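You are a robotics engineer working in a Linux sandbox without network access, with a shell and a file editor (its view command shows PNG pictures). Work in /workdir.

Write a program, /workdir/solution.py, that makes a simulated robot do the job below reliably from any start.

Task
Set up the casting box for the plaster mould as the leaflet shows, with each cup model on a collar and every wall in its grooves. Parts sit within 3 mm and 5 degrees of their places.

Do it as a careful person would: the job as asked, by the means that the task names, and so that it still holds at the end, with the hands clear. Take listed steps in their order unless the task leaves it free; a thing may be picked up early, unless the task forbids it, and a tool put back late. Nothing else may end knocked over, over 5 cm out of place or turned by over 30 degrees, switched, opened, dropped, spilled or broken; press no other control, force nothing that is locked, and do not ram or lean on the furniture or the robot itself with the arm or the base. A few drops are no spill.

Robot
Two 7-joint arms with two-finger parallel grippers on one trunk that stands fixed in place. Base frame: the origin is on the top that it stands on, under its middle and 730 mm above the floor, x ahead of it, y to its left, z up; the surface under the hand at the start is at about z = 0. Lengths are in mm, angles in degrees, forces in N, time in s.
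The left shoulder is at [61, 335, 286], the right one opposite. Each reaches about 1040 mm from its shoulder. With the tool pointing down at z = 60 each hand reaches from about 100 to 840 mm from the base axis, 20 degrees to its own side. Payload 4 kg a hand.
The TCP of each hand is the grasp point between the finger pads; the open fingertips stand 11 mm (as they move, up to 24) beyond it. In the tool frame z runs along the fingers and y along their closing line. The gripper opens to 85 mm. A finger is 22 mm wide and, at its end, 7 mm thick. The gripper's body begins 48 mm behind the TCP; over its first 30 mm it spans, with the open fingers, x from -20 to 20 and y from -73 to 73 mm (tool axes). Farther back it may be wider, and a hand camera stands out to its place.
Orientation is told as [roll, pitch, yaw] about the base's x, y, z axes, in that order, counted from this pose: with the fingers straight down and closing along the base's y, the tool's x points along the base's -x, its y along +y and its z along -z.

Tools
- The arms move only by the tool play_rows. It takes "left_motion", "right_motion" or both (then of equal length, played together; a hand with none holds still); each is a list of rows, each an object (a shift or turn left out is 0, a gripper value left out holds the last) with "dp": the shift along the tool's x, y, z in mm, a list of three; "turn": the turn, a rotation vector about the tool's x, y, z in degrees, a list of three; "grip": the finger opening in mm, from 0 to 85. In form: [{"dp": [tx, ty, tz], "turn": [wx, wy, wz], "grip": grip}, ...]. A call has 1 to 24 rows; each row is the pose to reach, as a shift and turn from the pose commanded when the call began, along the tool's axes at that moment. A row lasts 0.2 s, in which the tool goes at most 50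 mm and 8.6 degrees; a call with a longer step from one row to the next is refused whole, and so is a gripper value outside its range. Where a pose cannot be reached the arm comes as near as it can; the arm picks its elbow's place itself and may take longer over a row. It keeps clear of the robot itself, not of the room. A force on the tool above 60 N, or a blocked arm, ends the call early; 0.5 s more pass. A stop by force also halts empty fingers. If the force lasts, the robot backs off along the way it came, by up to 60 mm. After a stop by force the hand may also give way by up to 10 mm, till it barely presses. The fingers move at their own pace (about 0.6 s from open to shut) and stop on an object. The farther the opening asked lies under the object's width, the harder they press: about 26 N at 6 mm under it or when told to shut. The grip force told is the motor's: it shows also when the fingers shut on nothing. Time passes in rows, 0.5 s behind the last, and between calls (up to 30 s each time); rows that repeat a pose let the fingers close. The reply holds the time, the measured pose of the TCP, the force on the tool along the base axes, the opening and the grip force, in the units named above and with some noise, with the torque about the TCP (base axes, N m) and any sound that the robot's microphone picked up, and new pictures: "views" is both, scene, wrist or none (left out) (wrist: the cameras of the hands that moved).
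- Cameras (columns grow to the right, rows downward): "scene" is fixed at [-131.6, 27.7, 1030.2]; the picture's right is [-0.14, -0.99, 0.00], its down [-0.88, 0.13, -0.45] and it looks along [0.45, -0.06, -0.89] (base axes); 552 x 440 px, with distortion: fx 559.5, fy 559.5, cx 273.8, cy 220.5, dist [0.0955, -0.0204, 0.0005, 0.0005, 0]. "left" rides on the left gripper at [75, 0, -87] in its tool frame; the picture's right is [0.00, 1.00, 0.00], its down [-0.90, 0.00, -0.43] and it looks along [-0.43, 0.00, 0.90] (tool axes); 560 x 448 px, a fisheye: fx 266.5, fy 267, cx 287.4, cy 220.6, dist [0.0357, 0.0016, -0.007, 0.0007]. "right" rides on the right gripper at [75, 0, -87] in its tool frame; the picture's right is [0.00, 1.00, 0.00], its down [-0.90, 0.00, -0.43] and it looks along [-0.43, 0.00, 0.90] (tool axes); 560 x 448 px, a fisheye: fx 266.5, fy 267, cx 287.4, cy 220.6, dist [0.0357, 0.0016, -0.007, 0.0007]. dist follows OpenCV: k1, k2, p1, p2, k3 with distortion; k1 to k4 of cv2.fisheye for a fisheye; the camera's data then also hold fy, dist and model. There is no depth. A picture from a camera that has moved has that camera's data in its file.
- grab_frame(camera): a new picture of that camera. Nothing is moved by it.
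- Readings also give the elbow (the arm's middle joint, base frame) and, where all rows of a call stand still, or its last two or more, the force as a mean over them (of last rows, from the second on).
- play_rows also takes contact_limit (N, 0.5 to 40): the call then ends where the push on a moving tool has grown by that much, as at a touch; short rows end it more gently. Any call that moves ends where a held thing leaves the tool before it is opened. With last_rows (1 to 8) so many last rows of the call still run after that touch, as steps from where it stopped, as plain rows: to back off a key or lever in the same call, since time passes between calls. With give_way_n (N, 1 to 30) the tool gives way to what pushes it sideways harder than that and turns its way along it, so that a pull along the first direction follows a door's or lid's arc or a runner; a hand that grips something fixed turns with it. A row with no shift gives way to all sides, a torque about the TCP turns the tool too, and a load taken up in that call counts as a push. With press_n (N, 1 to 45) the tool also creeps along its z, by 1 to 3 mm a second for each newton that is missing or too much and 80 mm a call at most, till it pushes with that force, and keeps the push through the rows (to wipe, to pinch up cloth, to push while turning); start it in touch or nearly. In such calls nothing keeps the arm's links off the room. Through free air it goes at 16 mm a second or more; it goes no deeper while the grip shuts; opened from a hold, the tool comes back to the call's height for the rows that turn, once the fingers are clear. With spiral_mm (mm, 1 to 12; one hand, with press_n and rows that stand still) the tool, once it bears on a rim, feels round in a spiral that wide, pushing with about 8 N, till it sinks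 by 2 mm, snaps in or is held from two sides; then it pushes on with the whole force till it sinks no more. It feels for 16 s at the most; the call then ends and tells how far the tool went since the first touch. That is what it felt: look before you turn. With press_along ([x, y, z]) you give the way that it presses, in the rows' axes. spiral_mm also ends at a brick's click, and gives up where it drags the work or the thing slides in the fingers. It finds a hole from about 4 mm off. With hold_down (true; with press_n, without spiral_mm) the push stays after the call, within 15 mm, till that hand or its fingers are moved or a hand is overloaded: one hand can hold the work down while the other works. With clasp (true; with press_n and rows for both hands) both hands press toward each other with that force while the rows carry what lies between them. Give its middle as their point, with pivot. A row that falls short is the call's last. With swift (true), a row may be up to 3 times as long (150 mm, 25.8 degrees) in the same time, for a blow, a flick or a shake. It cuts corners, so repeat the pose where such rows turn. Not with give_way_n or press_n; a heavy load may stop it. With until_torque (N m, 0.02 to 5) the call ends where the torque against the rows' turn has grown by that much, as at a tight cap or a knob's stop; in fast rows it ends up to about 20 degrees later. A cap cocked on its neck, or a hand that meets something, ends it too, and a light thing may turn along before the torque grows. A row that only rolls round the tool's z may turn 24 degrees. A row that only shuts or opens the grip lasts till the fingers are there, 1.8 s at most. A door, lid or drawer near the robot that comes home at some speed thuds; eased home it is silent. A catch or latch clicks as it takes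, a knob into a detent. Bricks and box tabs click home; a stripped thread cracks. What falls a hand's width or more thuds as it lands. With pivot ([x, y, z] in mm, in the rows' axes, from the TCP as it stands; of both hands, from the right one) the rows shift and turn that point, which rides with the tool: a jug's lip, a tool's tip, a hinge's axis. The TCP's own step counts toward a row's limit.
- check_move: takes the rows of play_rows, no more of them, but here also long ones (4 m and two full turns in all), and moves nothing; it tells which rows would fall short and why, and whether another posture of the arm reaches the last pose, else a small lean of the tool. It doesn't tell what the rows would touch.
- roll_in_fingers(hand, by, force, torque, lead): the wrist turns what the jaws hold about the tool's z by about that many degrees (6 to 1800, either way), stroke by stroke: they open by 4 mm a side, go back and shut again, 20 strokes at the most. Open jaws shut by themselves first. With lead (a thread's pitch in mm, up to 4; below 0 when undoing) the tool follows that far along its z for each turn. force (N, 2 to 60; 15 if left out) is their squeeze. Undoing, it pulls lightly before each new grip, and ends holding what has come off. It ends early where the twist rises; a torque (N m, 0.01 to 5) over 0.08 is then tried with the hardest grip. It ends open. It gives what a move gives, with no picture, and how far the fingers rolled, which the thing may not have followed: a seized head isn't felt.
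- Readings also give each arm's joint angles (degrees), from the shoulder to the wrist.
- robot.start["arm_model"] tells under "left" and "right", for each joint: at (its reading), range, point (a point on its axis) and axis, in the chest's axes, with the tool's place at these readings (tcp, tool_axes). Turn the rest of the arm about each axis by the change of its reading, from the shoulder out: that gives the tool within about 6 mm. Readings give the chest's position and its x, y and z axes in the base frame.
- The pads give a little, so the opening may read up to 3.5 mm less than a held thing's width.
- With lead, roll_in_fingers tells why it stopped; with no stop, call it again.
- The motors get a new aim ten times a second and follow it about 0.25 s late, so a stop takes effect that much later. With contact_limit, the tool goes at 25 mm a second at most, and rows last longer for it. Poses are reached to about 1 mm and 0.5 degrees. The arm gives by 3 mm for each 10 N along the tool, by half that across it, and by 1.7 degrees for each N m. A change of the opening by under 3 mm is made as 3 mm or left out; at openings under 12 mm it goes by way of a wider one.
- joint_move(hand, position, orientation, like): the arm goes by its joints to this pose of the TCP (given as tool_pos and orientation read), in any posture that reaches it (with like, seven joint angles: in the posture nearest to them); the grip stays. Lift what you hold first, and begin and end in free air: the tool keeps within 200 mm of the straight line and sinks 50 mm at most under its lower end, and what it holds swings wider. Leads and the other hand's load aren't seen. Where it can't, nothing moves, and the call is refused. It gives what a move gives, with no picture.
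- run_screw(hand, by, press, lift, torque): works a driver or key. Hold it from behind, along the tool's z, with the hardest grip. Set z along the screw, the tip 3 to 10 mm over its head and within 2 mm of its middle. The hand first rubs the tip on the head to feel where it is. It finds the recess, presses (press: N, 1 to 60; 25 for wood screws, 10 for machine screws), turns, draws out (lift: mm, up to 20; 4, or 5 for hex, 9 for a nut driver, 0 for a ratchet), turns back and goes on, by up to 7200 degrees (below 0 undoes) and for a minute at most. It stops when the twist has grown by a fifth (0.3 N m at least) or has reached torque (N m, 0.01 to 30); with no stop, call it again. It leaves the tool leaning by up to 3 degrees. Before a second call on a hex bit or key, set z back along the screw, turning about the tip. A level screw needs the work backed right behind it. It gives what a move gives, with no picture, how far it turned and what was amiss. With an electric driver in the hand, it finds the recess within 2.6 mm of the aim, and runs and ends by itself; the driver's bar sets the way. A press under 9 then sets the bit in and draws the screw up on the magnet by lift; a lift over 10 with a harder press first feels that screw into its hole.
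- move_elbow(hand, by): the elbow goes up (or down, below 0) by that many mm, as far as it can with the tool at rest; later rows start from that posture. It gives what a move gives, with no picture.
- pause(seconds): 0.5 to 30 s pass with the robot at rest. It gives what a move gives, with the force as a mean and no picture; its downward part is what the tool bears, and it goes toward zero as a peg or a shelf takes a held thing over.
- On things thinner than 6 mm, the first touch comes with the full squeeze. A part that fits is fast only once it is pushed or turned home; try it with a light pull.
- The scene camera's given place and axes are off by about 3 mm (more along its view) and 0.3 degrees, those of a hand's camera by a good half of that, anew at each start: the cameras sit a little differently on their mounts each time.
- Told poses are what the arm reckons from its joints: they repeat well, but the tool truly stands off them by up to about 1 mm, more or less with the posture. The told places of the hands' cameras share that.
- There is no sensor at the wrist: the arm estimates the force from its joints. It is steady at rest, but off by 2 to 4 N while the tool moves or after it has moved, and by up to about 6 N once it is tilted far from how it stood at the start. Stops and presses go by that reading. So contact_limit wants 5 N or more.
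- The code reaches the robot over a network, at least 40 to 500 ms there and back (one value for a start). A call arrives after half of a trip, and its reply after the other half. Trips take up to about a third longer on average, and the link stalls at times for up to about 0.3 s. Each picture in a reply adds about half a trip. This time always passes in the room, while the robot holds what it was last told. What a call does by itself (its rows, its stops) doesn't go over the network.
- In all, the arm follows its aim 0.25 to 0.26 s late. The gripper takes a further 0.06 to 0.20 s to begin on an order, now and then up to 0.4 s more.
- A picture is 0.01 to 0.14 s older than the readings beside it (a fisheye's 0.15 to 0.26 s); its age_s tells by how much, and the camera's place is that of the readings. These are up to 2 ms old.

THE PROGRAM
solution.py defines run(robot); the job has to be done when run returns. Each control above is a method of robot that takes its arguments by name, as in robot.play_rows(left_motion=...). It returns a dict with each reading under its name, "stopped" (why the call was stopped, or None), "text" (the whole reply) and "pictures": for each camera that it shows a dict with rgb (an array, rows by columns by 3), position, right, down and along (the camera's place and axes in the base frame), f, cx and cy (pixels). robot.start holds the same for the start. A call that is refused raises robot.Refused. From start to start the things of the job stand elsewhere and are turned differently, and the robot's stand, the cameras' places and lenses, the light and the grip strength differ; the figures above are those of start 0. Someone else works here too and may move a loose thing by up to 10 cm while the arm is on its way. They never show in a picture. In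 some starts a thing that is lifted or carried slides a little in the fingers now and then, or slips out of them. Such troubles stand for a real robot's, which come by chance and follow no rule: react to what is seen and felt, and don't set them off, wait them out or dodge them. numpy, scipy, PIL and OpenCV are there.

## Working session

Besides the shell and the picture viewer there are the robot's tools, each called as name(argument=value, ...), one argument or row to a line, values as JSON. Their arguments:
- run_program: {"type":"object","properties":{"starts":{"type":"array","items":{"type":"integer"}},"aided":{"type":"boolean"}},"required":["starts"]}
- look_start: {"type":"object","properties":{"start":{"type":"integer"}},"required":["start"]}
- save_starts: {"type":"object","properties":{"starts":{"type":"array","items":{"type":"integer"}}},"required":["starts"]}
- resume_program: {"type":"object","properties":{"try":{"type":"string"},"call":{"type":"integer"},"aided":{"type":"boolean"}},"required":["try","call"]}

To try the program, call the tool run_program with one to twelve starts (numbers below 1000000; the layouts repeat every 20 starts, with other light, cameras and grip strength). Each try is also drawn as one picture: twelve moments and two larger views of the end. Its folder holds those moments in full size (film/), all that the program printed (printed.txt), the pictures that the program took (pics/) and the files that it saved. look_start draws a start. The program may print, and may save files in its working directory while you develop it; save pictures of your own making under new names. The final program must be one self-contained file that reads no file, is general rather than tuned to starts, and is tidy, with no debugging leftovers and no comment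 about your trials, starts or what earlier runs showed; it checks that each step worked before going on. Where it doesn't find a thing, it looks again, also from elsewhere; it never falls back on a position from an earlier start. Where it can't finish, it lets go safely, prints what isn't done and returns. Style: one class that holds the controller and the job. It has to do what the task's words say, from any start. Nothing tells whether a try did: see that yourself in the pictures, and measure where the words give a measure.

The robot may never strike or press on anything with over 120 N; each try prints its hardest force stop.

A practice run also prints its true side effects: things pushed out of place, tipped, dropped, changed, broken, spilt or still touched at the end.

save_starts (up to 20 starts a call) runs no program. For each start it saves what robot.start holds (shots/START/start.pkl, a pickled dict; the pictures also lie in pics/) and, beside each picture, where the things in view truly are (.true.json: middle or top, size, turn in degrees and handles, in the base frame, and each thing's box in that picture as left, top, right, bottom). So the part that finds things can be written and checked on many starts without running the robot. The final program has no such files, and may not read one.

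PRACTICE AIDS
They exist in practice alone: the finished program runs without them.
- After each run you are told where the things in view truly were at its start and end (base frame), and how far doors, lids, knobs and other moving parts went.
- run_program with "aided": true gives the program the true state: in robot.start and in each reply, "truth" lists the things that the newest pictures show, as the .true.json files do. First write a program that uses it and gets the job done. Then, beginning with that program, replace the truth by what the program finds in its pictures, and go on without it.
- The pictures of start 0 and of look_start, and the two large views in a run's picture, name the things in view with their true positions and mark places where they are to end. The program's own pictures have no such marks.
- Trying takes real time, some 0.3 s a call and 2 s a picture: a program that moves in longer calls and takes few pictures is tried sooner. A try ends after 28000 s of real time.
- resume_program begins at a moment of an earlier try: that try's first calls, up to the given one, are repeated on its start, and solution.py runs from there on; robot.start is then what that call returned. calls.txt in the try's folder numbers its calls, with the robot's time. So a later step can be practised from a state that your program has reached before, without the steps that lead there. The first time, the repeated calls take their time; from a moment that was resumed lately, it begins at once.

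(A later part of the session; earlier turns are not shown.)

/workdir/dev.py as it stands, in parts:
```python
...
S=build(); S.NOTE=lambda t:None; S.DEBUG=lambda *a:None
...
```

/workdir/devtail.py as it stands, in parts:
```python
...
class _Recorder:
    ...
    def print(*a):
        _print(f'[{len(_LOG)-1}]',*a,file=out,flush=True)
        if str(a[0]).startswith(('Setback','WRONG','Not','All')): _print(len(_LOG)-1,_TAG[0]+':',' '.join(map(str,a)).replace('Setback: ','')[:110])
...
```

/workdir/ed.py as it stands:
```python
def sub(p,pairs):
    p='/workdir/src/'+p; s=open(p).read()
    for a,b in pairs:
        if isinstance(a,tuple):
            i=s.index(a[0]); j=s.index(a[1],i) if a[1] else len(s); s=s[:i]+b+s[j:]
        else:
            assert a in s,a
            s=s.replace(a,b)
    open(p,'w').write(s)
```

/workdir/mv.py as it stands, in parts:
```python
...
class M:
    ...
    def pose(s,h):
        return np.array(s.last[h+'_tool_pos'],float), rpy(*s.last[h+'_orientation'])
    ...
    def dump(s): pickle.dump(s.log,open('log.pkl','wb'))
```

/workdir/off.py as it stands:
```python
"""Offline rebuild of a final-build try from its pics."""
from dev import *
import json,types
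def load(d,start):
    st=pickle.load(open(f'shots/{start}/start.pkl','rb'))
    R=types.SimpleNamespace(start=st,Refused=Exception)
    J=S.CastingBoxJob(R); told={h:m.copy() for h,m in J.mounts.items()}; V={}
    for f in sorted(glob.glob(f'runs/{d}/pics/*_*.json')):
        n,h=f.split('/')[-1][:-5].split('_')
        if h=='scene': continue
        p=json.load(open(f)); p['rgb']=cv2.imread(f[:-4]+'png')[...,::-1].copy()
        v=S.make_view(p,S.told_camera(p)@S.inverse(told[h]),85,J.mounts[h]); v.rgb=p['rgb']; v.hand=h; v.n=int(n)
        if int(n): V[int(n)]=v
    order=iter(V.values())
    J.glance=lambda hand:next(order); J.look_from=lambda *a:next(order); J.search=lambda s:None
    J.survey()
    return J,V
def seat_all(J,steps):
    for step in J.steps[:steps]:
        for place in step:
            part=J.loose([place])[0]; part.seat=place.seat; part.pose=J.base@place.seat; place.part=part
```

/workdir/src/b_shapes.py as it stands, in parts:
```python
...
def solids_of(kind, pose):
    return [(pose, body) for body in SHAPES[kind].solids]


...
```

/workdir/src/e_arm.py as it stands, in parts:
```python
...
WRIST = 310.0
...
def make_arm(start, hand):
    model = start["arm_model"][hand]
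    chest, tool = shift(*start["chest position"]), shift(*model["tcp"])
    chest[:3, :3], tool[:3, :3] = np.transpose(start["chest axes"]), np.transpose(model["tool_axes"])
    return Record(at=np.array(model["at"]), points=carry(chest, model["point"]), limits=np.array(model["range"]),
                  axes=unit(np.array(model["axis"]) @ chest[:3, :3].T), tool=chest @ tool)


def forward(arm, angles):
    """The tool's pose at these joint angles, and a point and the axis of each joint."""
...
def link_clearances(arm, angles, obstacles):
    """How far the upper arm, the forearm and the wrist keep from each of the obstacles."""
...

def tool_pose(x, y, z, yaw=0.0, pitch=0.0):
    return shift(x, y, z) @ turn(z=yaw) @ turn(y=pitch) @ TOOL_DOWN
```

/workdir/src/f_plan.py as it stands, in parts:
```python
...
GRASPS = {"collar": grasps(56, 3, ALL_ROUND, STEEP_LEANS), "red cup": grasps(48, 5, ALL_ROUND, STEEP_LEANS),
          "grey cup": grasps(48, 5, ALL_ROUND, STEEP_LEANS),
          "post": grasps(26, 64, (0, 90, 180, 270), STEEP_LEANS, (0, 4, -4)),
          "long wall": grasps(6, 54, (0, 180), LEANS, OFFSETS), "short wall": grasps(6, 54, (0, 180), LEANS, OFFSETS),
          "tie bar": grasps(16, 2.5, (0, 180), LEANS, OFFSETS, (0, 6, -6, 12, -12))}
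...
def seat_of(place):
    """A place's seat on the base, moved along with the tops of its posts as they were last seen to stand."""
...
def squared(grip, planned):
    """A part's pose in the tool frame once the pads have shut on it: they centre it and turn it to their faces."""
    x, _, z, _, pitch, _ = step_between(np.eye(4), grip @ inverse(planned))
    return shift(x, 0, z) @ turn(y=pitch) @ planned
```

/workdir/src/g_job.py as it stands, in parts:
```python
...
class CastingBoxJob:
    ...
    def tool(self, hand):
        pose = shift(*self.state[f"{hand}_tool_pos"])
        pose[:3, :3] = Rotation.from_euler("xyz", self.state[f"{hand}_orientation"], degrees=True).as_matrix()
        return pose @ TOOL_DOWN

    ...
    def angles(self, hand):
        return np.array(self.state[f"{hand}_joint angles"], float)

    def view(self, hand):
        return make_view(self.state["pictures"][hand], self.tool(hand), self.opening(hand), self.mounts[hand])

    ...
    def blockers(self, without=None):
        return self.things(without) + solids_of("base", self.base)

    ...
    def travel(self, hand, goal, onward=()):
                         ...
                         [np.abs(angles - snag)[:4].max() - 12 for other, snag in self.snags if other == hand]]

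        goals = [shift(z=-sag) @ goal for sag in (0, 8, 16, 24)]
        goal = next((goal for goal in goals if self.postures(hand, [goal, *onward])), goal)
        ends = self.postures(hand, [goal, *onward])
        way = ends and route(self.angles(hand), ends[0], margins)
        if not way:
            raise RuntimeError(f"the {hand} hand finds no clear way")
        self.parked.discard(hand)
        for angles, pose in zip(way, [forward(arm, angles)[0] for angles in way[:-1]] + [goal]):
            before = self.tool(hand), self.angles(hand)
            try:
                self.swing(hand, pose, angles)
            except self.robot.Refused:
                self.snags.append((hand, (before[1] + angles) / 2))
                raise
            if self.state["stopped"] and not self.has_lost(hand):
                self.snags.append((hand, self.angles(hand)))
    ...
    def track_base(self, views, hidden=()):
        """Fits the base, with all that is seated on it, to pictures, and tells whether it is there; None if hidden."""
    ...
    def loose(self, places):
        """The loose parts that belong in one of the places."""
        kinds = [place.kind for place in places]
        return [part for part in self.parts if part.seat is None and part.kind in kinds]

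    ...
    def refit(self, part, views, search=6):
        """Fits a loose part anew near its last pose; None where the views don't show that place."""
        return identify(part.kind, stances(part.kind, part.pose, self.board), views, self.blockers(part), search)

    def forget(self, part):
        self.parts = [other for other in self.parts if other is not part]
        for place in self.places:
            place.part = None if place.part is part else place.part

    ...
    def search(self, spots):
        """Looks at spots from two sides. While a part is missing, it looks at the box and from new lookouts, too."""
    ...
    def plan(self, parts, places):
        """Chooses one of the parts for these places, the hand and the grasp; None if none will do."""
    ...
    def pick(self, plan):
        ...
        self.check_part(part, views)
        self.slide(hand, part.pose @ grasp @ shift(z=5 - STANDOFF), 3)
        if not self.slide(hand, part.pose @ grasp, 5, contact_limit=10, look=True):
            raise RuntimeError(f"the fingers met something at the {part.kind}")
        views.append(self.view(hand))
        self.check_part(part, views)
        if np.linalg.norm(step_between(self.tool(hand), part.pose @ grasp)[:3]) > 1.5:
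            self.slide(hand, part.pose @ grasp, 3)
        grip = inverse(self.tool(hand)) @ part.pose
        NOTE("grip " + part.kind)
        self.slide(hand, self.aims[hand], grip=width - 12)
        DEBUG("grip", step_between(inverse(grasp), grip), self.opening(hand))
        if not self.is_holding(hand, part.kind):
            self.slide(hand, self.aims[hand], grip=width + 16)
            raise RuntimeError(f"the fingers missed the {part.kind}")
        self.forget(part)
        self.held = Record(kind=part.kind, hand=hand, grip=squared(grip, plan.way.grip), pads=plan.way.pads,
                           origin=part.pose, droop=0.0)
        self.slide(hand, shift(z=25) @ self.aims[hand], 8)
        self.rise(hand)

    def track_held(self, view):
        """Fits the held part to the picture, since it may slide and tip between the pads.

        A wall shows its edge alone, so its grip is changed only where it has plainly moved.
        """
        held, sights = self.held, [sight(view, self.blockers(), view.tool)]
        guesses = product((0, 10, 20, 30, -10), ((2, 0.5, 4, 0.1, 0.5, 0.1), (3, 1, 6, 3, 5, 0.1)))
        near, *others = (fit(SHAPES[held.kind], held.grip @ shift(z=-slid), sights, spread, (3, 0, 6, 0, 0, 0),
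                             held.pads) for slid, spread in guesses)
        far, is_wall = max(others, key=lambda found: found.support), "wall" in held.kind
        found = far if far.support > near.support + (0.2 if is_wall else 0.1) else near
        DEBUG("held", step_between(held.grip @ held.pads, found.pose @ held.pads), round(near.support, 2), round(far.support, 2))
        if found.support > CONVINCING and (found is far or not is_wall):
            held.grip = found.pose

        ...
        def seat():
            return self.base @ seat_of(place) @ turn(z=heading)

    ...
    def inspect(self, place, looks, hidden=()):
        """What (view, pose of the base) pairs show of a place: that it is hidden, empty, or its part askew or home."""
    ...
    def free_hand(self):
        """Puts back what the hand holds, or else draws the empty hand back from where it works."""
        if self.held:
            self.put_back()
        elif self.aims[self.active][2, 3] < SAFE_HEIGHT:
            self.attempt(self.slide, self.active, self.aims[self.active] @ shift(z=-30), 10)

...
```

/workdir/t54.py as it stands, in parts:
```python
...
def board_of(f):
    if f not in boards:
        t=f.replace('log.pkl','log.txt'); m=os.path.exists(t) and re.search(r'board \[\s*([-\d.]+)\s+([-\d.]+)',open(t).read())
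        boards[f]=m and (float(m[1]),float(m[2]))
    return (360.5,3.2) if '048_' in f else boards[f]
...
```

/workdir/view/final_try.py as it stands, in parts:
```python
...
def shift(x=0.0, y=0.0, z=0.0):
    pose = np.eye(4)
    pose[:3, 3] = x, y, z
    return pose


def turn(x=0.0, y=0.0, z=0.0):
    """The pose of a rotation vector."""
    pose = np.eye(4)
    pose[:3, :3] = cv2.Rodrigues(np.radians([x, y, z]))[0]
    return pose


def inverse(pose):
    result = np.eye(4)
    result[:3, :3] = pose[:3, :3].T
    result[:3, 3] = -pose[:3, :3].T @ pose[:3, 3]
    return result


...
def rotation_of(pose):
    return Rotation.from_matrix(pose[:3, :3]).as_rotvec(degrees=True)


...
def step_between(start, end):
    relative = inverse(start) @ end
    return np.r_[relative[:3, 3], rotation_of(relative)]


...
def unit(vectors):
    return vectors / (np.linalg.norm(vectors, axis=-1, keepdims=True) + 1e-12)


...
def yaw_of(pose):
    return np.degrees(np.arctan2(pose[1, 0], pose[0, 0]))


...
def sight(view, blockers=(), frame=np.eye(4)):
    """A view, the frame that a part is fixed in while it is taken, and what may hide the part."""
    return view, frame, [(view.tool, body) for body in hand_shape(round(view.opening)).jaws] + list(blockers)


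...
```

View /workdir/view/a.png

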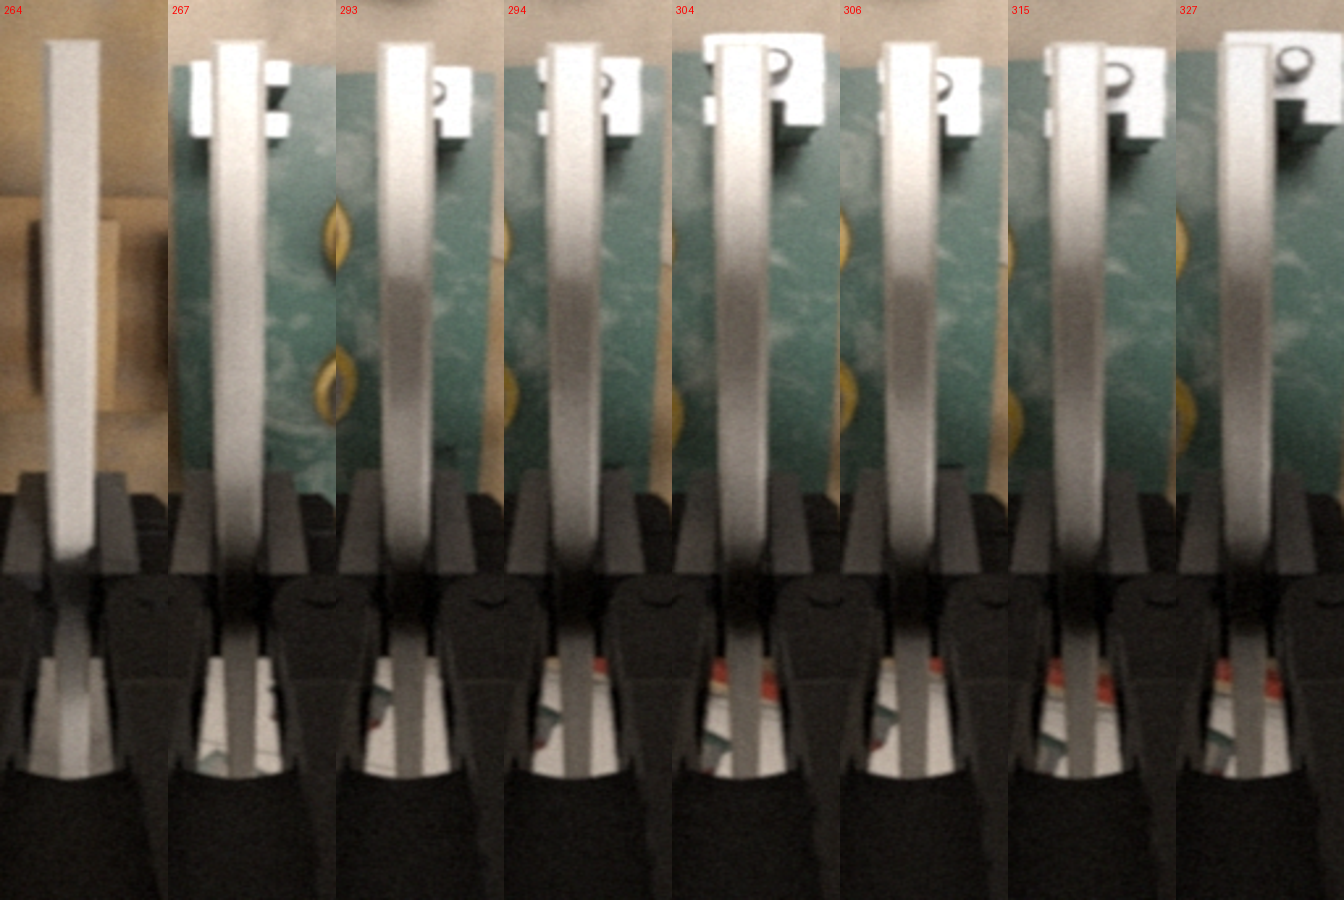

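```bash
cd /workdir && cat > t55.py <<'EOF'
from off import *
J,V=load('045_start333',333)
seat_all(J,3)
for n in (249,251): J.track_base([V[n]])
print('base',J.base[:3,3],S.rotation_of(J.base))
place=min(J.steps[3],key=lambda p:(J.base@p.seat)[1,3]); part=max(J.loose([place]),key=lambda p:-p.pose[0,3]); part.seat=place.seat; part.pose=J.base@place.seat; place.part=part
S.DEBUG=print
J.track_base([V[279]]); base0=J.base.copy()
place=[p for p in J.steps[3] if not p.part][0]; part=J.loose([place])[0]
for n in (282,283,285):
    f=J.refit(part,[V[n]]); print(n,f.pose[:3,3],S.rotation_of(S.inverse(S.turn(z=S.yaw_of(f.pose)))@f.pose),f.support); part.pose=f.pose
way=min(S.GRASPS['long wall'].ways,key=lambda w:np.abs(S.step_between(part.pose@w.tool,V[285].tool)).sum())
J.forget(part)
J.held=S.Record(kind='long wall',hand='left',grip=S.squared(S.inverse(V[285].tool)@part.pose,way.grip),pads=way.pads,droop=0)
print(way.style)
for n in (289,293,294,304,306,315,317,327,329,338): V[n].opening=5.5
for n in (289,293,294,304,306,315,317,327,329):
    print('--',n); v=V[n]; J.track_held(v)
    if n in (294,306,317,329):
        hidden=S.solids_of('long wall',v.tool@J.held.grip); J.track_base([v],hidden)
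        for post in place.posts: J.inspect(post,[(v,J.base)],hidden)
        print('base vs before',S.step_between(base0,J.base),'seat',S.step_between(base0@place.seat,J.base@S.seat_of(place)))
    w=v.tool@J.held.grip
    print('wall vs true seat',S.step_between(base0@place.seat@S.turn(z=180*(w[:3,0]@base0[:3,0]<0)),w))
pickle.dump((base0,),open('/tmp/b.pkl','wb'))
EOF
python t55.py 2>&1 | cut -c1-150
```

```text
base [268.44  43.14   9.95] [-0.54 -1.06 23.53]
base [ 0.07 -0.56 -0.35  0.5  -0.02 -0.12] 0.78 1099
282 [436.28 355.26  23.52] [-0.51  0.05  0.  ] 0.7599911292726269
283 [436.3  355.08  23.7 ] [-0.5   0.04  0.  ] 0.7193722303419894
285 [434.55 355.24  23.83] [ 0.87  0.05 -0.  ] 0.7544832037953784
(0, 0, 0)
-- 289
held [ -2.73   1.07 -12.81   1.59  -0.79  -0.  ] 0.58 0.8
wall vs true seat [276.27 159.34 106.48   2.4    0.87  66.81]
-- 293
held [ 2.79 -0.15 11.18 -0.    0.22  0.04] 0.65 0.68
wall vs true seat [  0.25   0.19 123.48  -0.15   0.14  -0.08]
-- 294
held [ 2.76 -0.14 11.34  0.    0.19  0.03] 0.67 0.69
base [ 0.53 -0.63  0.69 -0.27 -0.   -0.11] 0.76 902
seat post [0. 0. 0. 0. 0. 0.] 0.0 0
seat post [-0.54  0.07  0.74  0.15  0.24 -0.06] 0.82 61
base vs before [ 0.53 -0.63  0.69 -0.27 -0.   -0.11] seat [ 0.55 -0.47  0.41 -0.27 -0.   -0.15]
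wall vs true seat [ -0.21   0.43 103.37  -0.12   0.15  -0.07]
-- 304
held [ 1.37 -0.16 11.49 -0.    0.15  0.02] 0.69 0.71
wall vs true seat [ 0.31 -1.09 74.36 -0.28 -0.   -0.11]
-- 306
held [ 2.63 -0.16 11.11 -0.01  0.19  0.03] 0.7 0.71
base [-0.31  0.46 -0.43 -0.03  0.05  0.  ] 0.75 891
seat post [0. 0. 0. 0. 0. 0.] 0.0 0
seat post [-0.6  -0.4   0.42  0.09  0.25 -0.21] 0.83 58
base vs before [ 0.22 -0.17  0.26 -0.29  0.05 -0.11] seat [ 0.07  0.01 -0.05 -0.29  0.05 -0.16]
wall vs true seat [ -0.57  -0.15 103.89  -0.23   0.31  -0.05]
-- 315
held [ 2.73 -0.16 11.47 -0.01  0.16  0.01] 0.74 0.76
wall vs true seat [-3.65 -2.18 74.06 -0.45  0.06 -0.04]
-- 317
held [ 2.67 -0.15 11.19  0.01  0.18  0.02] 0.73 0.74
base [ 0.08  0.09 -0.02  0.12 -0.09 -0.02] 0.76 893
seat post [0. 0. 0. 0. 0. 0.] 0.0 0
seat post [-0.58 -0.16  0.3   0.16  0.24 -0.66] 0.87 64
base vs before [ 0.29 -0.08  0.24 -0.18 -0.03 -0.13] seat [ 0.2   0.07  0.06 -0.18 -0.03 -0.18]
wall vs true seat [ -1.2   -1.24 103.91  -0.38   0.38   0.02]
-- 327
held [ 1.24 -0.15 11.78  0.01  0.15 -0.01] 0.74 0.74
wall vs true seat [ 0.4  -4.5  73.95 -0.26  0.07 -0.08]
-- 329
held [ 2.62 -0.18 11.03 -0.    0.15  0.02] 0.71 0.74
base [ 0.11 -0.13 -0.36 -0.12  0.05  0.03] 0.75 896
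seat post [0. 0. 0. 0. 0. 0.] 0.0 0
seat post [-0.66 -0.12  0.43  0.19  0.27 -0.35] 0.81 71
base vs before [ 0.4  -0.21 -0.12 -0.3   0.02 -0.09] seat [ 0.29 -0.01 -0.43 -0.3   0.02 -0.16]
wall vs true seat [ -1.82  -4.35 104.28  -0.23   0.24  -0.06]
```

```bash
cd /workdir && grep -n "def track_held" -A16 src/g_job.py | tail -12; python - <<'EOF'
import glob,re
tot=0
for f in sorted(glob.glob('/workdir/runs/*/log.txt')):
    if int(f.split('/')[3][:3])<27: continue
    cur=None; eps=[]
    for line in open(f):
        m=re.match(r'\[(\d+)\] (long wall|short wall|collar|red cup|grey cup|post|tie bar) (left|right)',line)
        if m: cur=[m[1],m[2],[]]; eps.append(cur)
        m=re.match(r'\[(\d+)\] held \[(.*)\] ([-\d.]+) ([-\d.]+)',line)
        if m and cur: cur[2].append((int(m[1]),[round(float(x),1) for x in m[2].split()],float(m[3]),float(m[4])))
    for n,k,h in eps:
        if 'wall' in k:
            tot+=1
            if any(b>a+0.195 and b>0.5 for _,_,a,b in h):
                print(f.split('/')[3],k)
                for x in h[:5]: print('    ',x)
print(tot)
EOF
```

```text
453-        held, sights = self.held, [sight(view, self.blockers(), view.tool)]
454-        guesses = product((0, 10, 20, 30, -10), ((2, 0.5, 4, 0.1, 0.5, 0.1), (3, 1, 6, 3, 5, 0.1)))
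455-        near, *others = (fit(SHAPES[held.kind], held.grip @ shift(z=-slid), sights, spread, (3, 0, 6, 0, 0, 0),
456-                             held.pads) for slid, spread in guesses)
457-        far, is_wall = max(others, key=lambda found: found.support), "wall" in held.kind
458-        found = far if far.support > near.support + (0.2 if is_wall else 0.1) else near
459-        DEBUG("held", step_between(held.grip @ held.pads, found.pose @ held.pads), round(near.support, 2), round(far.support, 2))
460-        if found.support > CONVINCING and (found is far or not is_wall):
461-            held.grip = found.pose
462-
463-    def height_over(self, seat):
464-        return step_between(seat, self.tool(self.held.hand) @ self.held.grip)[2]
027_start2 short wall
     (421, [0.0, -0.1, 0.1, -0.0, -0.1, 0.0], 0.83, 0.83)
     (425, [-0.2, -0.1, 1.3, 0.0, -0.1, 0.0], 0.95, 0.96)
     (426, [-0.3, -0.1, 1.5, -0.0, -0.1, -0.0], 0.96, 0.96)
     (432, [0.3, -0.1, -25.0, 0.2, 0.7, -0.0], 0.46, 0.79)
034_start241 long wall
     (50, [0.1, 0.1, 1.0, -0.0, 0.0, -0.0], 0.71, 0.8)
     (53, [0.1, -0.0, 0.9, 0.0, 0.1, -0.1], 0.82, 0.83)
     (54, [0.1, -0.0, 0.8, -0.0, 0.0, -0.1], 0.77, 0.78)
     (55, [-1.8, -0.0, 1.1, 0.0, 0.0, -0.1], 0.76, 0.76)
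     (56, [-0.4, -0.1, 0.6, -0.0, 0.0, -0.0], 0.73, 0.75)
112
```

```bash
cd /workdir && python - <<'EOF'
from ed import sub
sub('g_job.py',[
("""        A wall shows its edge alone, so its grip is changed only where it has plainly moved.
        \"\"\"
        held, sights = self.held, [sight(view, self.blockers(), view.tool)]
""","""        A wall shows its edge alone, so it counts as sitting as it was gripped unless this picture plainly denies that.
        \"\"\"
        held, sights, is_wall = self.held, [sight(view, self.blockers(), view.tool)], "wall" in self.held.kind
        if is_wall:
            held.grip = held.gripped
"""),
("""        far, is_wall = max(others, key=lambda found: found.support), "wall" in held.kind
""","""        far = max(others, key=lambda found: found.support)
"""),
("""            held.grip = found.pose

""","""            held.grip = squared(found.pose, held.gripped) if is_wall else found.pose

"""),
("""        grip = inverse(self.tool(hand)) @ part.pose
""","""        grip = squared(inverse(self.tool(hand)) @ part.pose, plan.way.grip)
"""),
("""        self.held = Record(kind=part.kind, hand=hand, grip=squared(grip, plan.way.grip), pads=plan.way.pads,
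                           origin=part.pose, droop=0.0)
""","""        self.held = Record(kind=part.kind, hand=hand, grip=grip, gripped=grip, pads=plan.way.pads, origin=part.pose,
                           droop=0.0)
"""),
("""        self.parked.discard(hand)
""","""        if self.held:
            way = [angles for leg in zip([self.angles(hand), *way], way) for angles in loaded_legs(arm, *leg, room)]
        self.parked.discard(hand)
"""),
])
sub('e_arm.py',[
("""def tool_pose(""",'''def loaded_legs(arm, start, end, obstacles):
    """The joint angles to stop at on a leg with a load, so that the wrist can't stray into the obstacles.

    It strays from the joints' straight line because the robot changes the tilt of a loaded hand evenly.
    """
    passed = np.linspace(start, end, 7)
    ups = np.array([forward(arm, angles)[0][2, :3] for angles in passed])
    strays = WRIST * np.linalg.norm(ups - unit(np.linspace(ups[0], ups[-1], 7)), axis=1)
    if (strays < [max(2, link_clearances(arm, angles, obstacles).min() - 5) for angles in passed]).all():
        return [end]
    return loaded_legs(arm, start, passed[3], obstacles) + loaded_legs(arm, passed[3], end, obstacles)


def tool_pose('''),
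])
EOF
sed -i "s/J.held=S.Record(kind='long wall',hand='left',grip=S.squared(S.inverse(V\[285\].tool)@part.pose,way.grip),/g=S.squared(S.inverse(V[285].tool)@part.pose,way.grip); J.held=S.Record(kind='long wall',hand='left',grip=g,gripped=g,/" t55.py; python t55.py 2>&1 | cut -c1-150 | sed -n '7,24p'
cat > t56.py <<'EOF'
from dev import *
from collections import Counter
out=[o for o in pickle.load(open('jms.pkl','rb')) if int(o['f'][5:8])>=31]
import re,os
C=Counter(); cache={}
for o in out:
    f=o['f']
    if f not in cache:
        t=f.replace('log.pkl','log.txt'); m=re.search(r'board \[\s*([-\d.]+)\s+([-\d.]+)',open(t).read())
        cache[f]=([l['tag'] for l in pickle.load(open(f,'rb'))],(float(m[1]),float(m[2])) if m else (360.5,3.2))
    tags,b=cache[f]
    if not tags[o['n']].startswith('carry') or o['arm'][0] is None: continue
    arm=S.make_arm({'arm_model':o['arm'][0],'chest position':o['arm'][1],'chest axes':o['arm'][2]},o['h'])
    room=[(S.shift(*b),x) for x in (S.SHELF,*S.BRACKETS,*S.UPRIGHTS,S.SIDE_WALL,S.LEAFLET)]
    k=len(S.loaded_legs(arm,o['a'],o['b'],room)); C[k]+=1
    if '048' in f and o['n'] in (97,209): print(o['n'],k)
print(C,len(cache))
EOF
python t56.py
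```

```text
-- 289
held [ -2.73   1.07 -12.81   1.59  -0.79  -0.  ] 0.58 0.8
wall vs true seat [278.83 158.24 106.41   0.99  -0.05  66.82]
-- 293
held [ 0.15  0.01 -0.41 -0.   -0.    0.01] 0.72 0.76
wall vs true seat [  2.33  -2.22 136.3   -1.75   0.93  -0.07]
-- 294
held [ 0.1   0.01 -0.36  0.   -0.04  0.01] 0.72 0.74
base [ 0.53 -0.67  0.74 -0.34  0.02 -0.13] 0.75 887
seat post [0. 0. 0. 0. 0. 0.] 0.0 0
seat post [-0.53 -0.06  0.15  0.14  0.2  -0.06] 0.82 48
base vs before [ 0.53 -0.67  0.74 -0.34  0.02 -0.13] seat [ 0.52 -0.45  0.38 -0.34  0.02 -0.19]
wall vs true seat [  1.88  -1.98 116.19  -1.71   0.94  -0.07]
-- 304
held [-1.19  0.    0.03  0.   -0.02 -0.01] 0.73 0.73
wall vs true seat [ 2.36 -3.47 87.19 -1.87  0.79 -0.11]
-- 306
held [-0.    0.01 -0.52  0.   -0.04  0.01] 0.75 0.75
97 2
209 2
Counter({1: 321, 2: 25, 4: 6, 3: 4, 6: 3, 5: 2, 7: 2}) 29
```

```bash
cd /workdir && cp -r src src_bak_049 && python final.py && cp solution.py final_candidate_3.py && diff final_candidate_2.py solution.py
```

```text
used once: ['class', '__init__']
1723 lines
910a911,923
> def loaded_legs(arm, start, end, obstacles):
>     """The joint angles to stop at on a leg with a load, so that the wrist can't stray into the obstacles.
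> 
>     It strays from the joints' straight line because the robot changes the tilt of a loaded hand evenly.
>     """
>     passed = np.linspace(start, end, 7)
>     ups = np.array([forward(arm, angles)[0][2, :3] for angles in passed])
>     strays = WRIST * np.linalg.norm(ups - unit(np.linspace(ups[0], ups[-1], 7)), axis=1)
>     if (strays < [max(2, link_clearances(arm, angles, obstacles).min() - 5) for angles in passed]).all():
>         return [end]
>     return loaded_legs(arm, start, passed[3], obstacles) + loaded_legs(arm, passed[3], end, obstacles)
> 
> 
936c949
< STEEP_LEANS = LEANS + (55, -55, 65, -65, 72, 90, -90)
---
> STEEP_LEANS = LEANS + (55, -55, 65, -65, 72, 90, -90, 105, -105, 120, -120, 135, -135)
984c997
<                for spot in clear_spots(board, blockers, 65) for yaw in (90, -90)]
---
>                for spot in clear_spots(board, blockers, form.solids[0].radius + 12) for yaw in (90, -90)]
1189a1203,1204
>         if self.held:
>             way = [angles for leg in zip([self.angles(hand), *way], way) for angles in loaded_legs(arm, *leg, room)]
1433c1448
<         grip = inverse(self.tool(hand)) @ part.pose
---
>         grip = squared(inverse(self.tool(hand)) @ part.pose, plan.way.grip)
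1439,1440c1454,1455
<         self.held = Record(kind=part.kind, hand=hand, grip=squared(grip, plan.way.grip), pads=plan.way.pads,
<                            origin=part.pose, droop=0.0)
---
>         self.held = Record(kind=part.kind, hand=hand, grip=grip, gripped=grip, pads=plan.way.pads, origin=part.pose,
>                            droop=0.0)
1447c1462
<         A wall shows its edge alone, so its grip is changed only where it has plainly moved.
---
>         A wall shows its edge alone, so it counts as sitting as it was gripped unless this picture plainly denies that.
1449c1464,1466
<         held, sights = self.held, [sight(view, self.blockers(), view.tool)]
---
>         held, sights, is_wall = self.held, [sight(view, self.blockers(), view.tool)], "wall" in self.held.kind
>         if is_wall:
>             held.grip = held.gripped
1453c1470
<         far, is_wall = max(others, key=lambda found: found.support), "wall" in held.kind
---
>         far = max(others, key=lambda found: found.support)
1456c1473
<             held.grip = found.pose
---
>             held.grip = squared(found.pose, held.gripped) if is_wall else found.pose
```

run_program(
  starts=[340,341,342,343,344,345,346,347],
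)

```text
start 340: the program ran to its end; ended at 1018 s after 361 calls; force stops 0; side effects: none; picture: runs/049_start340/film.png
truly, at the start (base frame, mm): casting base middle [248.0, -34.0, 35.0], turned -6.0 degrees; model collar middle [281.0, -218.0, 19.0], turned 13.0 degrees; cup model middle [283.0, -420.0, 38.0], turned -70.0 degrees; model collar middle [155.0, -293.0, 7.0], turned -102.0 degrees; cup model middle [350.0, -405.0, 32.0], turned -90.0 degrees; corner post middle [350.0, -230.0, 68.0], turned -98.0 degrees; corner post middle [350.0, -315.0, 68.0], turned -93.0 degrees; corner post middle [435.0, -230.0, 68.0], turned 2.0 degrees; corner post middle [435.0, -315.0, 68.0], turned 7.0 degrees; long wall middle [435.0, 255.0, 66.0], turned -90.0 degrees; long wall middle [375.0, 255.0, 66.0], turned -90.0 degrees; short wall middle [315.0, 255.0, 66.0], turned -90.0 degrees; short wall middle [255.0, 255.0, 66.0], turned -90.0 degrees; tie bar middle [465.0, 75.0, 19.0], turned -92.0 degrees; tie bar middle [492.0, -130.0, 19.0], turned -83.0 degrees; wall holder middle [345.0, 255.0, 28.0], turned -90.0 degrees
truly, at the end (base frame, mm): casting base middle [248.0, -34.0, 35.0], turned -6.0 degrees; model collar middle [288.0, -38.0, 38.0], turned -37.0 degrees; cup model middle [206.0, -29.0, 69.0], turned 14.0 degrees; model collar middle [207.0, -29.0, 37.0], turned -93.0 degrees; cup model middle [288.0, -38.0, 65.0], turned 174.0 degrees; corner post middle [350.0, 16.0, 77.0], turned 174.0 degrees; corner post middle [338.0, -104.0, 76.0], turned 84.0 degrees; corner post middle [144.0, -83.0, 73.0], turned -6.0 degrees; corner post middle [156.0, 36.0, 74.0], turned -96.0 degrees; long wall middle [253.0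, 26.0, 73.0], turned 174.0 degrees; long wall middle [240.0, -93.0, 73.0], turned 174.0 degrees; short wall middle [344.0, -44.0, 74.0], turned -96.0 degrees; tie bar middle [148.0, -23.0, 121.0], turned -96.0 degrees; tie bar middle [345.0, -44.0, 124.0], turned 84.0 degrees; blue t-shirt middle [328.0, -626.0, 32.0], its own corners (two of the hem, then the upper outer ends) [[249.0, -630.0, 1.0], [321.0, -622.0, 1.0], [378.0, -724.0, 1.0], [274.0, -549.0, 1.0]], the middle of its top edge [412.0, -648.0, 5.0], 20% lying open; wall holder middle [345.0, 255.0, 28.0], turned -90.0 degrees
All parts are in their places.

start 341: the program ran to its end; ended at 940 s after 385 calls; force stops 0; side effects: none; picture: runs/049_start341/film.png
truly, at the start (base frame, mm): casting base middle [246.0, -15.0, 35.0], turned -17.0 degrees; model collar middle [271.0, -202.0, 19.0], turned -84.0 degrees; cup model middle [175.0, -371.0, 26.0], turned -54.0 degrees; model collar middle [282.0, -292.0, 19.0], turned -151.0 degrees; cup model middle [418.0, -416.0, 32.0], turned 40.0 degrees; corner post middle [350.0, -230.0, 68.0], turned -98.0 degrees; corner post middle [350.0, -315.0, 68.0], turned -93.0 degrees; corner post middle [435.0, -230.0, 68.0], turned 2.0 degrees; corner post middle [435.0, -315.0, 68.0], turned 7.0 degrees; long wall middle [435.0, 255.0, 66.0], turned -90.0 degrees; long wall middle [375.0, 255.0, 66.0], turned -90.0 degrees; short wall middle [315.0, 255.0, 66.0], turned -90.0 degrees; short wall middle [255.0, 255.0, 66.0], turned -90.0 degrees; tie bar middle [465.0, 75.0, 19.0], turned -92.0 degrees; tie bar middle [478.0, -117.0, 19.0], turned -93.0 degrees; mould board middle [360.0, -35.0, 6.0], turned -90.0 degrees
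truly, at the end (base frame, mm): casting base middle [245.0, -15.0, 35.0], turned -17.0 degrees; model collar middle [285.0, -27.0, 38.0], turned -114.0 degrees; cup model middle [205.0, -3.0, 69.0], turned 48.0 degrees; model collar middle [206.0, -3.0, 37.0], turned 12.0 degrees; cup model middle [284.0, -27.0, 65.0], turned -142.0 degrees; corner post middle [356.0, 14.0, 77.0], turned 163.0 degrees; corner post middle [321.0, -101.0, 77.0], turned 72.0 degrees; corner post middle [134.0, -43.0, 73.0], turned -17.0 degrees; corner post middle [169.0, 71.0, 74.0], turned -106.0 degrees; long wall middle [262.0, 43.0, 73.0], turned -17.0 degrees; long wall middle [227.0, -72.0, 73.0], turned 163.0 degrees; short wall middle [338.0, -44.0, 75.0], turned -107.0 degrees; short wall middle [152.0, 14.0, 71.0], turned -107.0 degrees; tie bar middle [339.0, -44.0, 124.0], turned 73.0 degrees; tie bar middle [149.0, 15.0, 121.0], turned -107.0 degrees; blue t-shirt middle [328.0, -626.0, 32.0], its own corners (two of the hem, then the upper outer ends) [[249.0, -630.0, 1.0], [321.0, -622.0, 1.0], [377.0, -724.0, 1.0], [273.0, -549.0, 1.0]], the middle of its top edge [412.0, -648.0, 5.0], 20% lying open
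Setback: the tie bar has slipped out of the fingers.
All parts are in their places.

start 342: the program ran to its end; ended at 993 s after 371 calls; force stops 0; side effects: none; picture: runs/049_start342/film.png
truly, at the start (base frame, mm): casting base middle [320.0, 65.0, 36.0], turned -90.0 degrees; model collar middle [260.0, -130.0, 19.0], turned -90.0 degrees; cup model middle [230.0, -336.0, 38.0], turned 0.0 degrees; model collar middle [202.0, -214.0, 17.0], turned -155.0 degrees; cup model middle [323.0, -311.0, 32.0], turned -18.0 degrees; corner post middle [350.0, -130.0, 68.0], turned -98.0 degrees; corner post middle [350.0, -215.0, 68.0], turned -93.0 degrees; corner post middle [435.0, -130.0, 68.0], turned 2.0 degrees; corner post middle [435.0, -215.0, 68.0], turned 7.0 degrees; long wall middle [435.0, 355.0, 66.0], turned -90.0 degrees; long wall middle [375.0, 355.0, 66.0], turned -90.0 degrees; short wall middle [315.0, 355.0, 66.0], turned -90.0 degrees; short wall middle [255.0, 355.0, 66.0], turned -90.0 degrees; tie bar middle [465.0, 175.0, 19.0], turned -92.0 degrees; tie bar middle [486.0, -87.0, 19.0], turned -99.0 degrees; wall holder middle [345.0, 355.0, 28.0], turned -90.0 degrees
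truly, at the end (base frame, mm): casting base middle [320.0, 65.0, 36.0], turned -90.0 degrees; model collar middle [320.0, 106.0, 39.0], turned -105.0 degrees; cup model middle [320.0, 106.0, 72.0], turned 105.0 degrees; model collar middle [320.0, 24.0, 39.0], turned -126.0 degrees; cup model middle [320.0, 24.0, 66.0], turned 57.0 degrees; corner post middle [380.0, -33.0, 77.0], turned 90.0 degrees; corner post middle [380.0, 163.0, 77.0], turned -180.0 degrees; corner post middle [260.0, -33.0, 77.0], turned 0.0 degrees; corner post middle [260.0, 163.0, 77.0], turned -90.0 degrees; long wall middle [261.0, 65.0, 74.0], turned -90.0 degrees; long wall middle [380.0, 65.0, 74.0], turned 90.0 degrees; short wall middle [320.0, -32.0, 74.0], turned -180.0 degrees; short wall middle [320.0, 162.0, 74.0], turned 180.0 degrees; tie bar middle [321.0, -35.0, 124.0], turned -180.0 degrees; tie bar middle [320.0, 164.0, 124.0], turned 180.0 degrees; blue t-shirt middle [328.0, -526.0, 32.0], its own corners (two of the hem, then the upper outer ends) [[249.0, -530.0, 1.0], [321.0, -522.0, 1.0], [377.0, -624.0, 1.0], [273.0, -449.0, 1.0]], the middle of its top edge [412.0, -548.0, 5.0], 20% lying open
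All parts are in their places.

start 343: the program ran to its end; ended at 937 s after 375 calls; force stops 0; side effects: none; picture: runs/049_start343/film.png
truly, at the start (base frame, mm): casting base middle [211.0, -79.0, 36.0], turned 58.0 degrees; model collar middle [383.0, -474.0, 19.0], turned 157.0 degrees; cup model middle [138.0, -440.0, 32.0], turned -85.0 degrees; model collar middle [233.0, -382.0, 19.0], turned 93.0 degrees; cup model middle [301.0, -463.0, 32.0], turned -90.0 degrees; corner post middle [300.0, -288.0, 68.0], turned -98.0 degrees; corner post middle [300.0, -373.0, 68.0], turned -93.0 degrees; corner post middle [385.0, -288.0, 68.0], turned 2.0 degrees; corner post middle [385.0, -373.0, 68.0], turned 7.0 degrees; long wall middle [384.0, 197.0, 66.0], turned -90.0 degrees; long wall middle [324.0, 197.0, 66.0], turned -90.0 degrees; short wall middle [264.0, 197.0, 66.0], turned -90.0 degrees; short wall middle [204.0, 197.0, 66.0], turned -90.0 degrees; tie bar middle [414.0, 18.0, 19.0], turned -92.0 degrees; tie bar middle [415.0, -162.0, 19.0], turned -88.0 degrees; mould board middle [310.0, -93.0, 6.0], turned -90.0 degrees
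truly, at the end (base frame, mm): casting base middle [211.0, -79.0, 36.0], turned 58.0 degrees; model collar middle [233.0, -44.0, 39.0], turned -115.0 degrees; cup model middle [189.0, -114.0, 72.0], turned 18.0 degrees; model collar middle [189.0, -113.0, 39.0], turned -119.0 degrees; cup model middle [232.0, -44.0, 66.0], turned 13.0 degrees; corner post middle [313.0, -27.0, 77.0], turned 148.0 degrees; corner post middle [211.0, 36.0, 77.0], turned -122.0 degrees; corner post middle [210.0, -193.0, 77.0], turned 58.0 degrees; corner post middle [108.0, -130.0, 77.0], turned -32.0 degrees; long wall middle [159.0, -48.0, 74.0], turned -122.0 degrees; long wall middle [261.0, -111.0, 74.0], turned -122.0 degrees; short wall middle [262.0, 4.0, 74.0], turned -32.0 degrees; short wall middle [159.0, -162.0, 74.0], turned -32.0 degrees; tie bar middle [158.0, -164.0, 124.0], turned -32.0 degrees; tie bar middle [263.0, 5.0, 124.0], turned 148.0 degrees; blue t-shirt middle [278.0, -676.0, 32.0], its own corners (two of the hem, then the upper outer ends) [[199.0, -680.0, 1.0], [271.0, -672.0, 1.0], [328.0, -774.0, 1.0], [224.0, -599.0, 1.0]], the middle of its top edge [362.0, -698.0, 5.0], 20% lying open
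All parts are in their places.

start 344: the program ran to its end; ended at 1008 s after 364 calls; force stops 0; side effects: none; picture: runs/049_start344/film.png
truly, at the start (base frame, mm): casting base middle [276.0, 19.0, 36.0], turned -34.0 degrees; model collar middle [254.0, -166.0, 19.0], turned -90.0 degrees; cup model middle [258.0, -280.0, 38.0], turned 113.0 degrees; model collar middle [167.0, -377.0, 7.0], turned 166.0 degrees; cup model middle [392.0, -325.0, 32.0], turned -37.0 degrees; corner post middle [344.0, -166.0, 68.0], turned -98.0 degrees; corner post middle [344.0, -251.0, 68.0], turned -93.0 degrees; corner post middle [429.0, -166.0, 68.0], turned 2.0 degrees; corner post middle [429.0, -251.0, 68.0], turned 7.0 degrees; long wall middle [428.0, 320.0, 66.0], turned -90.0 degrees; long wall middle [368.0, 319.0, 66.0], turned -90.0 degrees; short wall middle [308.0, 319.0, 66.0], turned -90.0 degrees; short wall middle [248.0, 319.0, 66.0], turned -90.0 degrees; tie bar middle [458.0, 140.0, 19.0], turned -92.0 degrees; tie bar middle [485.0, -142.0, 19.0], turned -97.0 degrees; wall holder middle [338.0, 319.0, 28.0], turned -90.0 degrees
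truly, at the end (base frame, mm): casting base middle [276.0, 20.0, 36.0], turned -34.0 degrees; model collar middle [311.0, -4.0, 39.0], turned -64.0 degrees; cup model middle [243.0, 43.0, 72.0], turned -162.0 degrees; model collar middle [243.0, 43.0, 39.0], turned -94.0 degrees; cup model middle [311.0, -3.0, 66.0], turned -132.0 degrees; corner post middle [391.0, 14.0, 77.0], turned 146.0 degrees; corner post middle [324.0, -85.0, 77.0], turned 56.0 degrees; corner post middle [162.0, 25.0, 77.0], turned -34.0 degrees; corner post middle [229.0, 125.0, 77.0], turned -124.0 degrees; long wall middle [310.0, 69.0, 74.0], turned -35.0 degrees; long wall middle [243.0, -30.0, 74.0], turned -35.0 degrees; short wall middle [357.0, -36.0, 74.0], turned -124.0 degrees; short wall middle [196.0, 75.0, 74.0], turned -124.0 degrees; tie bar middle [359.0, -36.0, 124.0], turned 56.0 degrees; tie bar middle [194.0, 76.0, 124.0], turned 56.0 degrees; blue t-shirt middle [328.0, -576.0, 32.0], its own corners (two of the hem, then the upper outer ends) [[249.0, -580.0, 1.0], [321.0, -572.0, 1.0], [378.0, -674.0, 1.0], [274.0, -499.0, 1.0]], the middle of its top edge [412.0, -598.0, 5.0], 20% lying open
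All parts are in their places.

start 345: the program ran to its end; ended at 1049 s after 382 calls; force stops 0; side effects: none; picture: runs/049_start345/film.png
truly, at the start (base frame, mm): casting base middle [304.0, 57.0, 36.0], turned 103.0 degrees; model collar middle [286.0, -170.0, 19.0], turned 176.0 degrees; cup model middle [177.0, -349.0, 26.0], turned 144.0 degrees; model collar middle [276.0, -263.0, 19.0], turned -58.0 degrees; cup model middle [395.0, -367.0, 32.0], turned -56.0 degrees; corner post middle [350.0, -180.0, 68.0], turned -98.0 degrees; corner post middle [350.0, -265.0, 68.0], turned -93.0 degrees; corner post middle [435.0, -180.0, 68.0], turned 2.0 degrees; corner post middle [435.0, -265.0, 68.0], turned 7.0 degrees; long wall middle [435.0, 305.0, 66.0], turned -90.0 degrees; long wall middle [375.0, 305.0, 66.0], turned -90.0 degrees; short wall middle [315.0, 305.0, 66.0], turned -90.0 degrees; short wall middle [255.0, 305.0, 66.0], turned -90.0 degrees; tie bar middle [486.0, 110.0, 19.0], turned -79.0 degrees; tie bar middle [465.0, -55.0, 19.0], turned -88.0 degrees; wall holder middle [345.0, 305.0, 28.0], turned -90.0 degrees
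truly, at the end (base frame, mm): casting base middle [304.0, 57.0, 36.0], turned 103.0 degrees; model collar middle [313.0, 17.0, 39.0], turned -67.0 degrees; cup model middle [313.0, 17.0, 72.0], turned -113.0 degrees; model collar middle [295.0, 98.0, 39.0], turned 29.0 degrees; cup model middle [295.0, 97.0, 66.0], turned 152.0 degrees; corner post middle [384.0, -25.0, 77.0], turned 103.0 degrees; corner post middle [341.0, 166.0, 77.0], turned -167.0 degrees; corner post middle [224.0, 139.0, 77.0], turned -77.0 degrees; corner post middle [266.0, -51.0, 77.0], turned 13.0 degrees; long wall middle [245.0, 43.0, 74.0], turned -78.0 degrees; long wall middle [363.0, 70.0, 74.0], turned -77.0 degrees; short wall middle [282.0, 152.0, 74.0], turned 13.0 degrees; short wall middle [324.0, -38.0, 74.0], turned 13.0 degrees; tie bar middle [325.0, -40.0, 124.0], turned 13.0 degrees; tie bar middle [282.0, 154.0, 124.0], turned -167.0 degrees; blue t-shirt middle [328.0, -576.0, 32.0], its own corners (two of the hem, then the upper outer ends) [[249.0, -580.0, 1.0], [321.0, -572.0, 1.0], [378.0, -674.0, 1.0], [274.0, -499.0, 1.0]], the middle of its top edge [412.0, -598.0, 5.0], 20% lying open
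Setback: the tie bar is not where it was.
All parts are in their places.

start 346: the program ran to its end; ended at 3294 s after 747 calls; force stops 0; side effects: none; picture: runs/049_start346/film.png
truly, at the start (base frame, mm): casting base middle [217.0, 59.0, 36.0], turned -79.0 degrees; model collar middle [394.0, -306.0, 19.0], turned 62.0 degrees; cup model middle [127.0, -247.0, 26.0], turned 90.0 degrees; model collar middle [218.0, -336.0, 19.0], turned 177.0 degrees; cup model middle [300.0, -305.0, 32.0], turned -90.0 degrees; corner post middle [300.0, -130.0, 68.0], turned -98.0 degrees; corner post middle [300.0, -215.0, 68.0], turned -93.0 degrees; corner post middle [385.0, -130.0, 68.0], turned 2.0 degrees; corner post middle [385.0, -215.0, 68.0], turned 7.0 degrees; long wall middle [385.0, 355.0, 66.0], turned -90.0 degrees; long wall middle [325.0, 355.0, 66.0], turned -90.0 degrees; short wall middle [265.0, 355.0, 66.0], turned -90.0 degrees; short wall middle [205.0, 355.0, 66.0], turned -90.0 degrees; tie bar middle [375.0, 155.0, 19.0], turned -72.0 degrees; tie bar middle [415.0, -5.0, 19.0], turned -88.0 degrees; mould board middle [310.0, 65.0, 6.0], turned -90.0 degrees
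truly, at the end (base frame, mm): casting base middle [217.0, 59.0, 36.0], turned -79.0 degrees; model collar middle [209.0, 99.0, 39.0], turned -107.0 degrees; cup model middle [209.0, 99.0, 72.0], turned -4.0 degrees; model collar middle [225.0, 19.0, 39.0], turned -97.0 degrees; cup model middle [225.0, 19.0, 66.0], turned -3.0 degrees; corner post middle [295.0, -25.0, 77.0], turned 102.0 degrees; corner post middle [257.0, 167.0, 77.0], turned -169.0 degrees; corner post middle [138.0, 143.0, 77.0], turned -79.0 degrees; corner post middle [177.0, -49.0, 77.0], turned 11.0 degrees; long wall middle [158.0, 47.0, 74.0], turned -79.0 degrees; long wall middle [276.0, 71.0, 74.0], turned -79.0 degrees; short wall middle [235.0, -36.0, 74.0], turned -169.0 degrees; short wall middle [196.0, 155.0, 74.0], turned -169.0 degrees; tie bar middle [375.0, 155.0, 19.0], turned -72.0 degrees; tie bar middle [415.0, -5.0, 19.0], turned -88.0 degrees; blue t-shirt middle [278.0, -526.0, 32.0], its own corners (two of the hem, then the upper outer ends) [[199.0, -530.0, 1.0], [271.0, -522.0, 1.0], [327.0, -624.0, 1.0], [223.0, -449.0, 1.0]], the middle of its top edge [362.0, -548.0, 5.0], 20% lying open
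Setback: the left hand fell short: its way is barred.
Setback: the fingers met something at the post.
Setback: the fingers met something at the post.
Setback: the fingers met something at the post.
Setback: the fingers met something at the post.
Setback: the fingers met something at the post.
Setback: a tie bar is not where it was.
Setback: a tie bar is not where it was.
Setback: the fingers met something at the post.
Setback: the post has moved.
Not done: post, post, long wall, tie bar, tie bar.

start 347: the program ran to its end; ended at 886 s after 360 calls; force stops 0; side effects: none; picture: runs/049_start347/film.png
truly, at the start (base frame, mm): casting base middle [258.0, -50.0, 35.0], turned -1.0 degrees; model collar middle [260.0, -230.0, 19.0], turned -90.0 degrees; cup model middle [258.0, -431.0, 38.0], turned -170.0 degrees; model collar middle [222.0, -327.0, 19.0], turned -16.0 degrees; cup model middle [435.0, -389.0, 32.0], turned 105.0 degrees; corner post middle [350.0, -230.0, 68.0], turned -98.0 degrees; corner post middle [350.0, -315.0, 68.0], turned -93.0 degrees; corner post middle [435.0, -230.0, 68.0], turned 2.0 degrees; corner post middle [435.0, -315.0, 68.0], turned 7.0 degrees; long wall middle [435.0, 255.0, 66.0], turned -90.0 degrees; long wall middle [375.0, 255.0, 66.0], turned -90.0 degrees; short wall middle [315.0, 255.0, 66.0], turned -90.0 degrees; short wall middle [255.0, 255.0, 66.0], turned -90.0 degrees; tie bar middle [393.0, 124.0, 19.0], turned -173.0 degrees; tie bar middle [488.0, -257.0, 19.0], turned 80.0 degrees; mould board middle [360.0, -35.0, 6.0], turned -90.0 degrees
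truly, at the end (base frame, mm): casting base middle [258.0, -50.0, 35.0], turned -1.0 degrees; model collar middle [299.0, -50.0, 38.0], turned -76.0 degrees; cup model middle [216.0, -49.0, 70.0], turned -81.0 degrees; model collar middle [217.0, -49.0, 37.0], turned 59.0 degrees; cup model middle [299.0, -51.0, 65.0], turned 180.0 degrees; corner post middle [356.0, 9.0, 76.0], turned 179.0 degrees; corner post middle [354.0, -111.0, 76.0], turned 89.0 degrees; corner post middle [159.0, -109.0, 74.0], turned -1.0 degrees; corner post middle [160.0, 12.0, 74.0], turned -91.0 degrees; long wall middle [258.0, 10.0, 73.0], turned 179.0 degrees; long wall middle [256.0, -110.0, 73.0], turned 179.0 degrees; short wall middle [355.0, -51.0, 74.0], turned -91.0 degrees; short wall middle [160.0, -49.0, 72.0], turned -91.0 degrees; tie bar middle [356.0, -52.0, 124.0], turned 89.0 degrees; tie bar middle [157.0, -48.0, 121.0], turned 89.0 degrees; blue t-shirt middle [328.0, -626.0, 32.0], its own corners (two of the hem, then the upper outer ends) [[249.0, -630.0, 1.0], [321.0, -622.0, 1.0], [377.0, -724.0, 1.0], [273.0, -549.0, 1.0]], the middle of its top edge [412.0, -648.0, 5.0], 20% lying open
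All parts are in their places.
```

```bash
cd /workdir && ls runs/049_start346/pics | grep png | sed 's/.png//;s/_right/r/;s/_left/l/' | sed -n '62,135p' | tr '\n' ' '; echo; sed -n '225,400p' runs/049_start346/calls.txt | awk '{d=$2-p; p=$2; if ($4!="play_rows" || d>6) printf "%s:%s:%.0f ", $1,substr($4,1,1),d}'
```

```text
209r 211r 215r 218r 219r 226r 229r 230r 232r 237r 244r 245r 252r 254r 256r 262l 263l 265l 269l 273l 274l 285l 289l 290l 292l 297l 300l 301l 311l 313l 316l 320l 321l 323l 327l 335l 336l 346l 353l 354l 356l 360l 364l 365l 375l 378l 388l 393l 395l 398l 400l 402l 404l 407l 409l 414r 419l 422l 426r 428r 431r 433r 436r 437r 439r 444r 446r 449r 451r 456l 462r 464r 467r 472l 
225:p:637 232:j:4 233:j:3 234:c:0 247:j:4 248:j:3 249:c:0 258:j:5 259:c:0 272:j:2 274:j:10 276:j:16 277:j:8 278:c:0 288:j:2 289:j:3 290:j:3 291:j:2 292:c:0 305:j:11 306:j:4 307:j:4 308:j:2 309:c:0 318:j:4 319:j:3 320:c:0 348:j:5 350:j:10 352:j:13 354:j:10 356:j:13 358:j:5 360:j:17 362:j:41 364:j:34 365:j:4 366:j:3 368:j:34 369:j:2 370:j:3 371:j:3 373:j:14 375:j:17 376:j:7 377:j:7 379:j:17 381:j:10 383:j:16 385:j:12 386:c:0 394:j:6 396:j:10 398:j:14 400:j:10 
```

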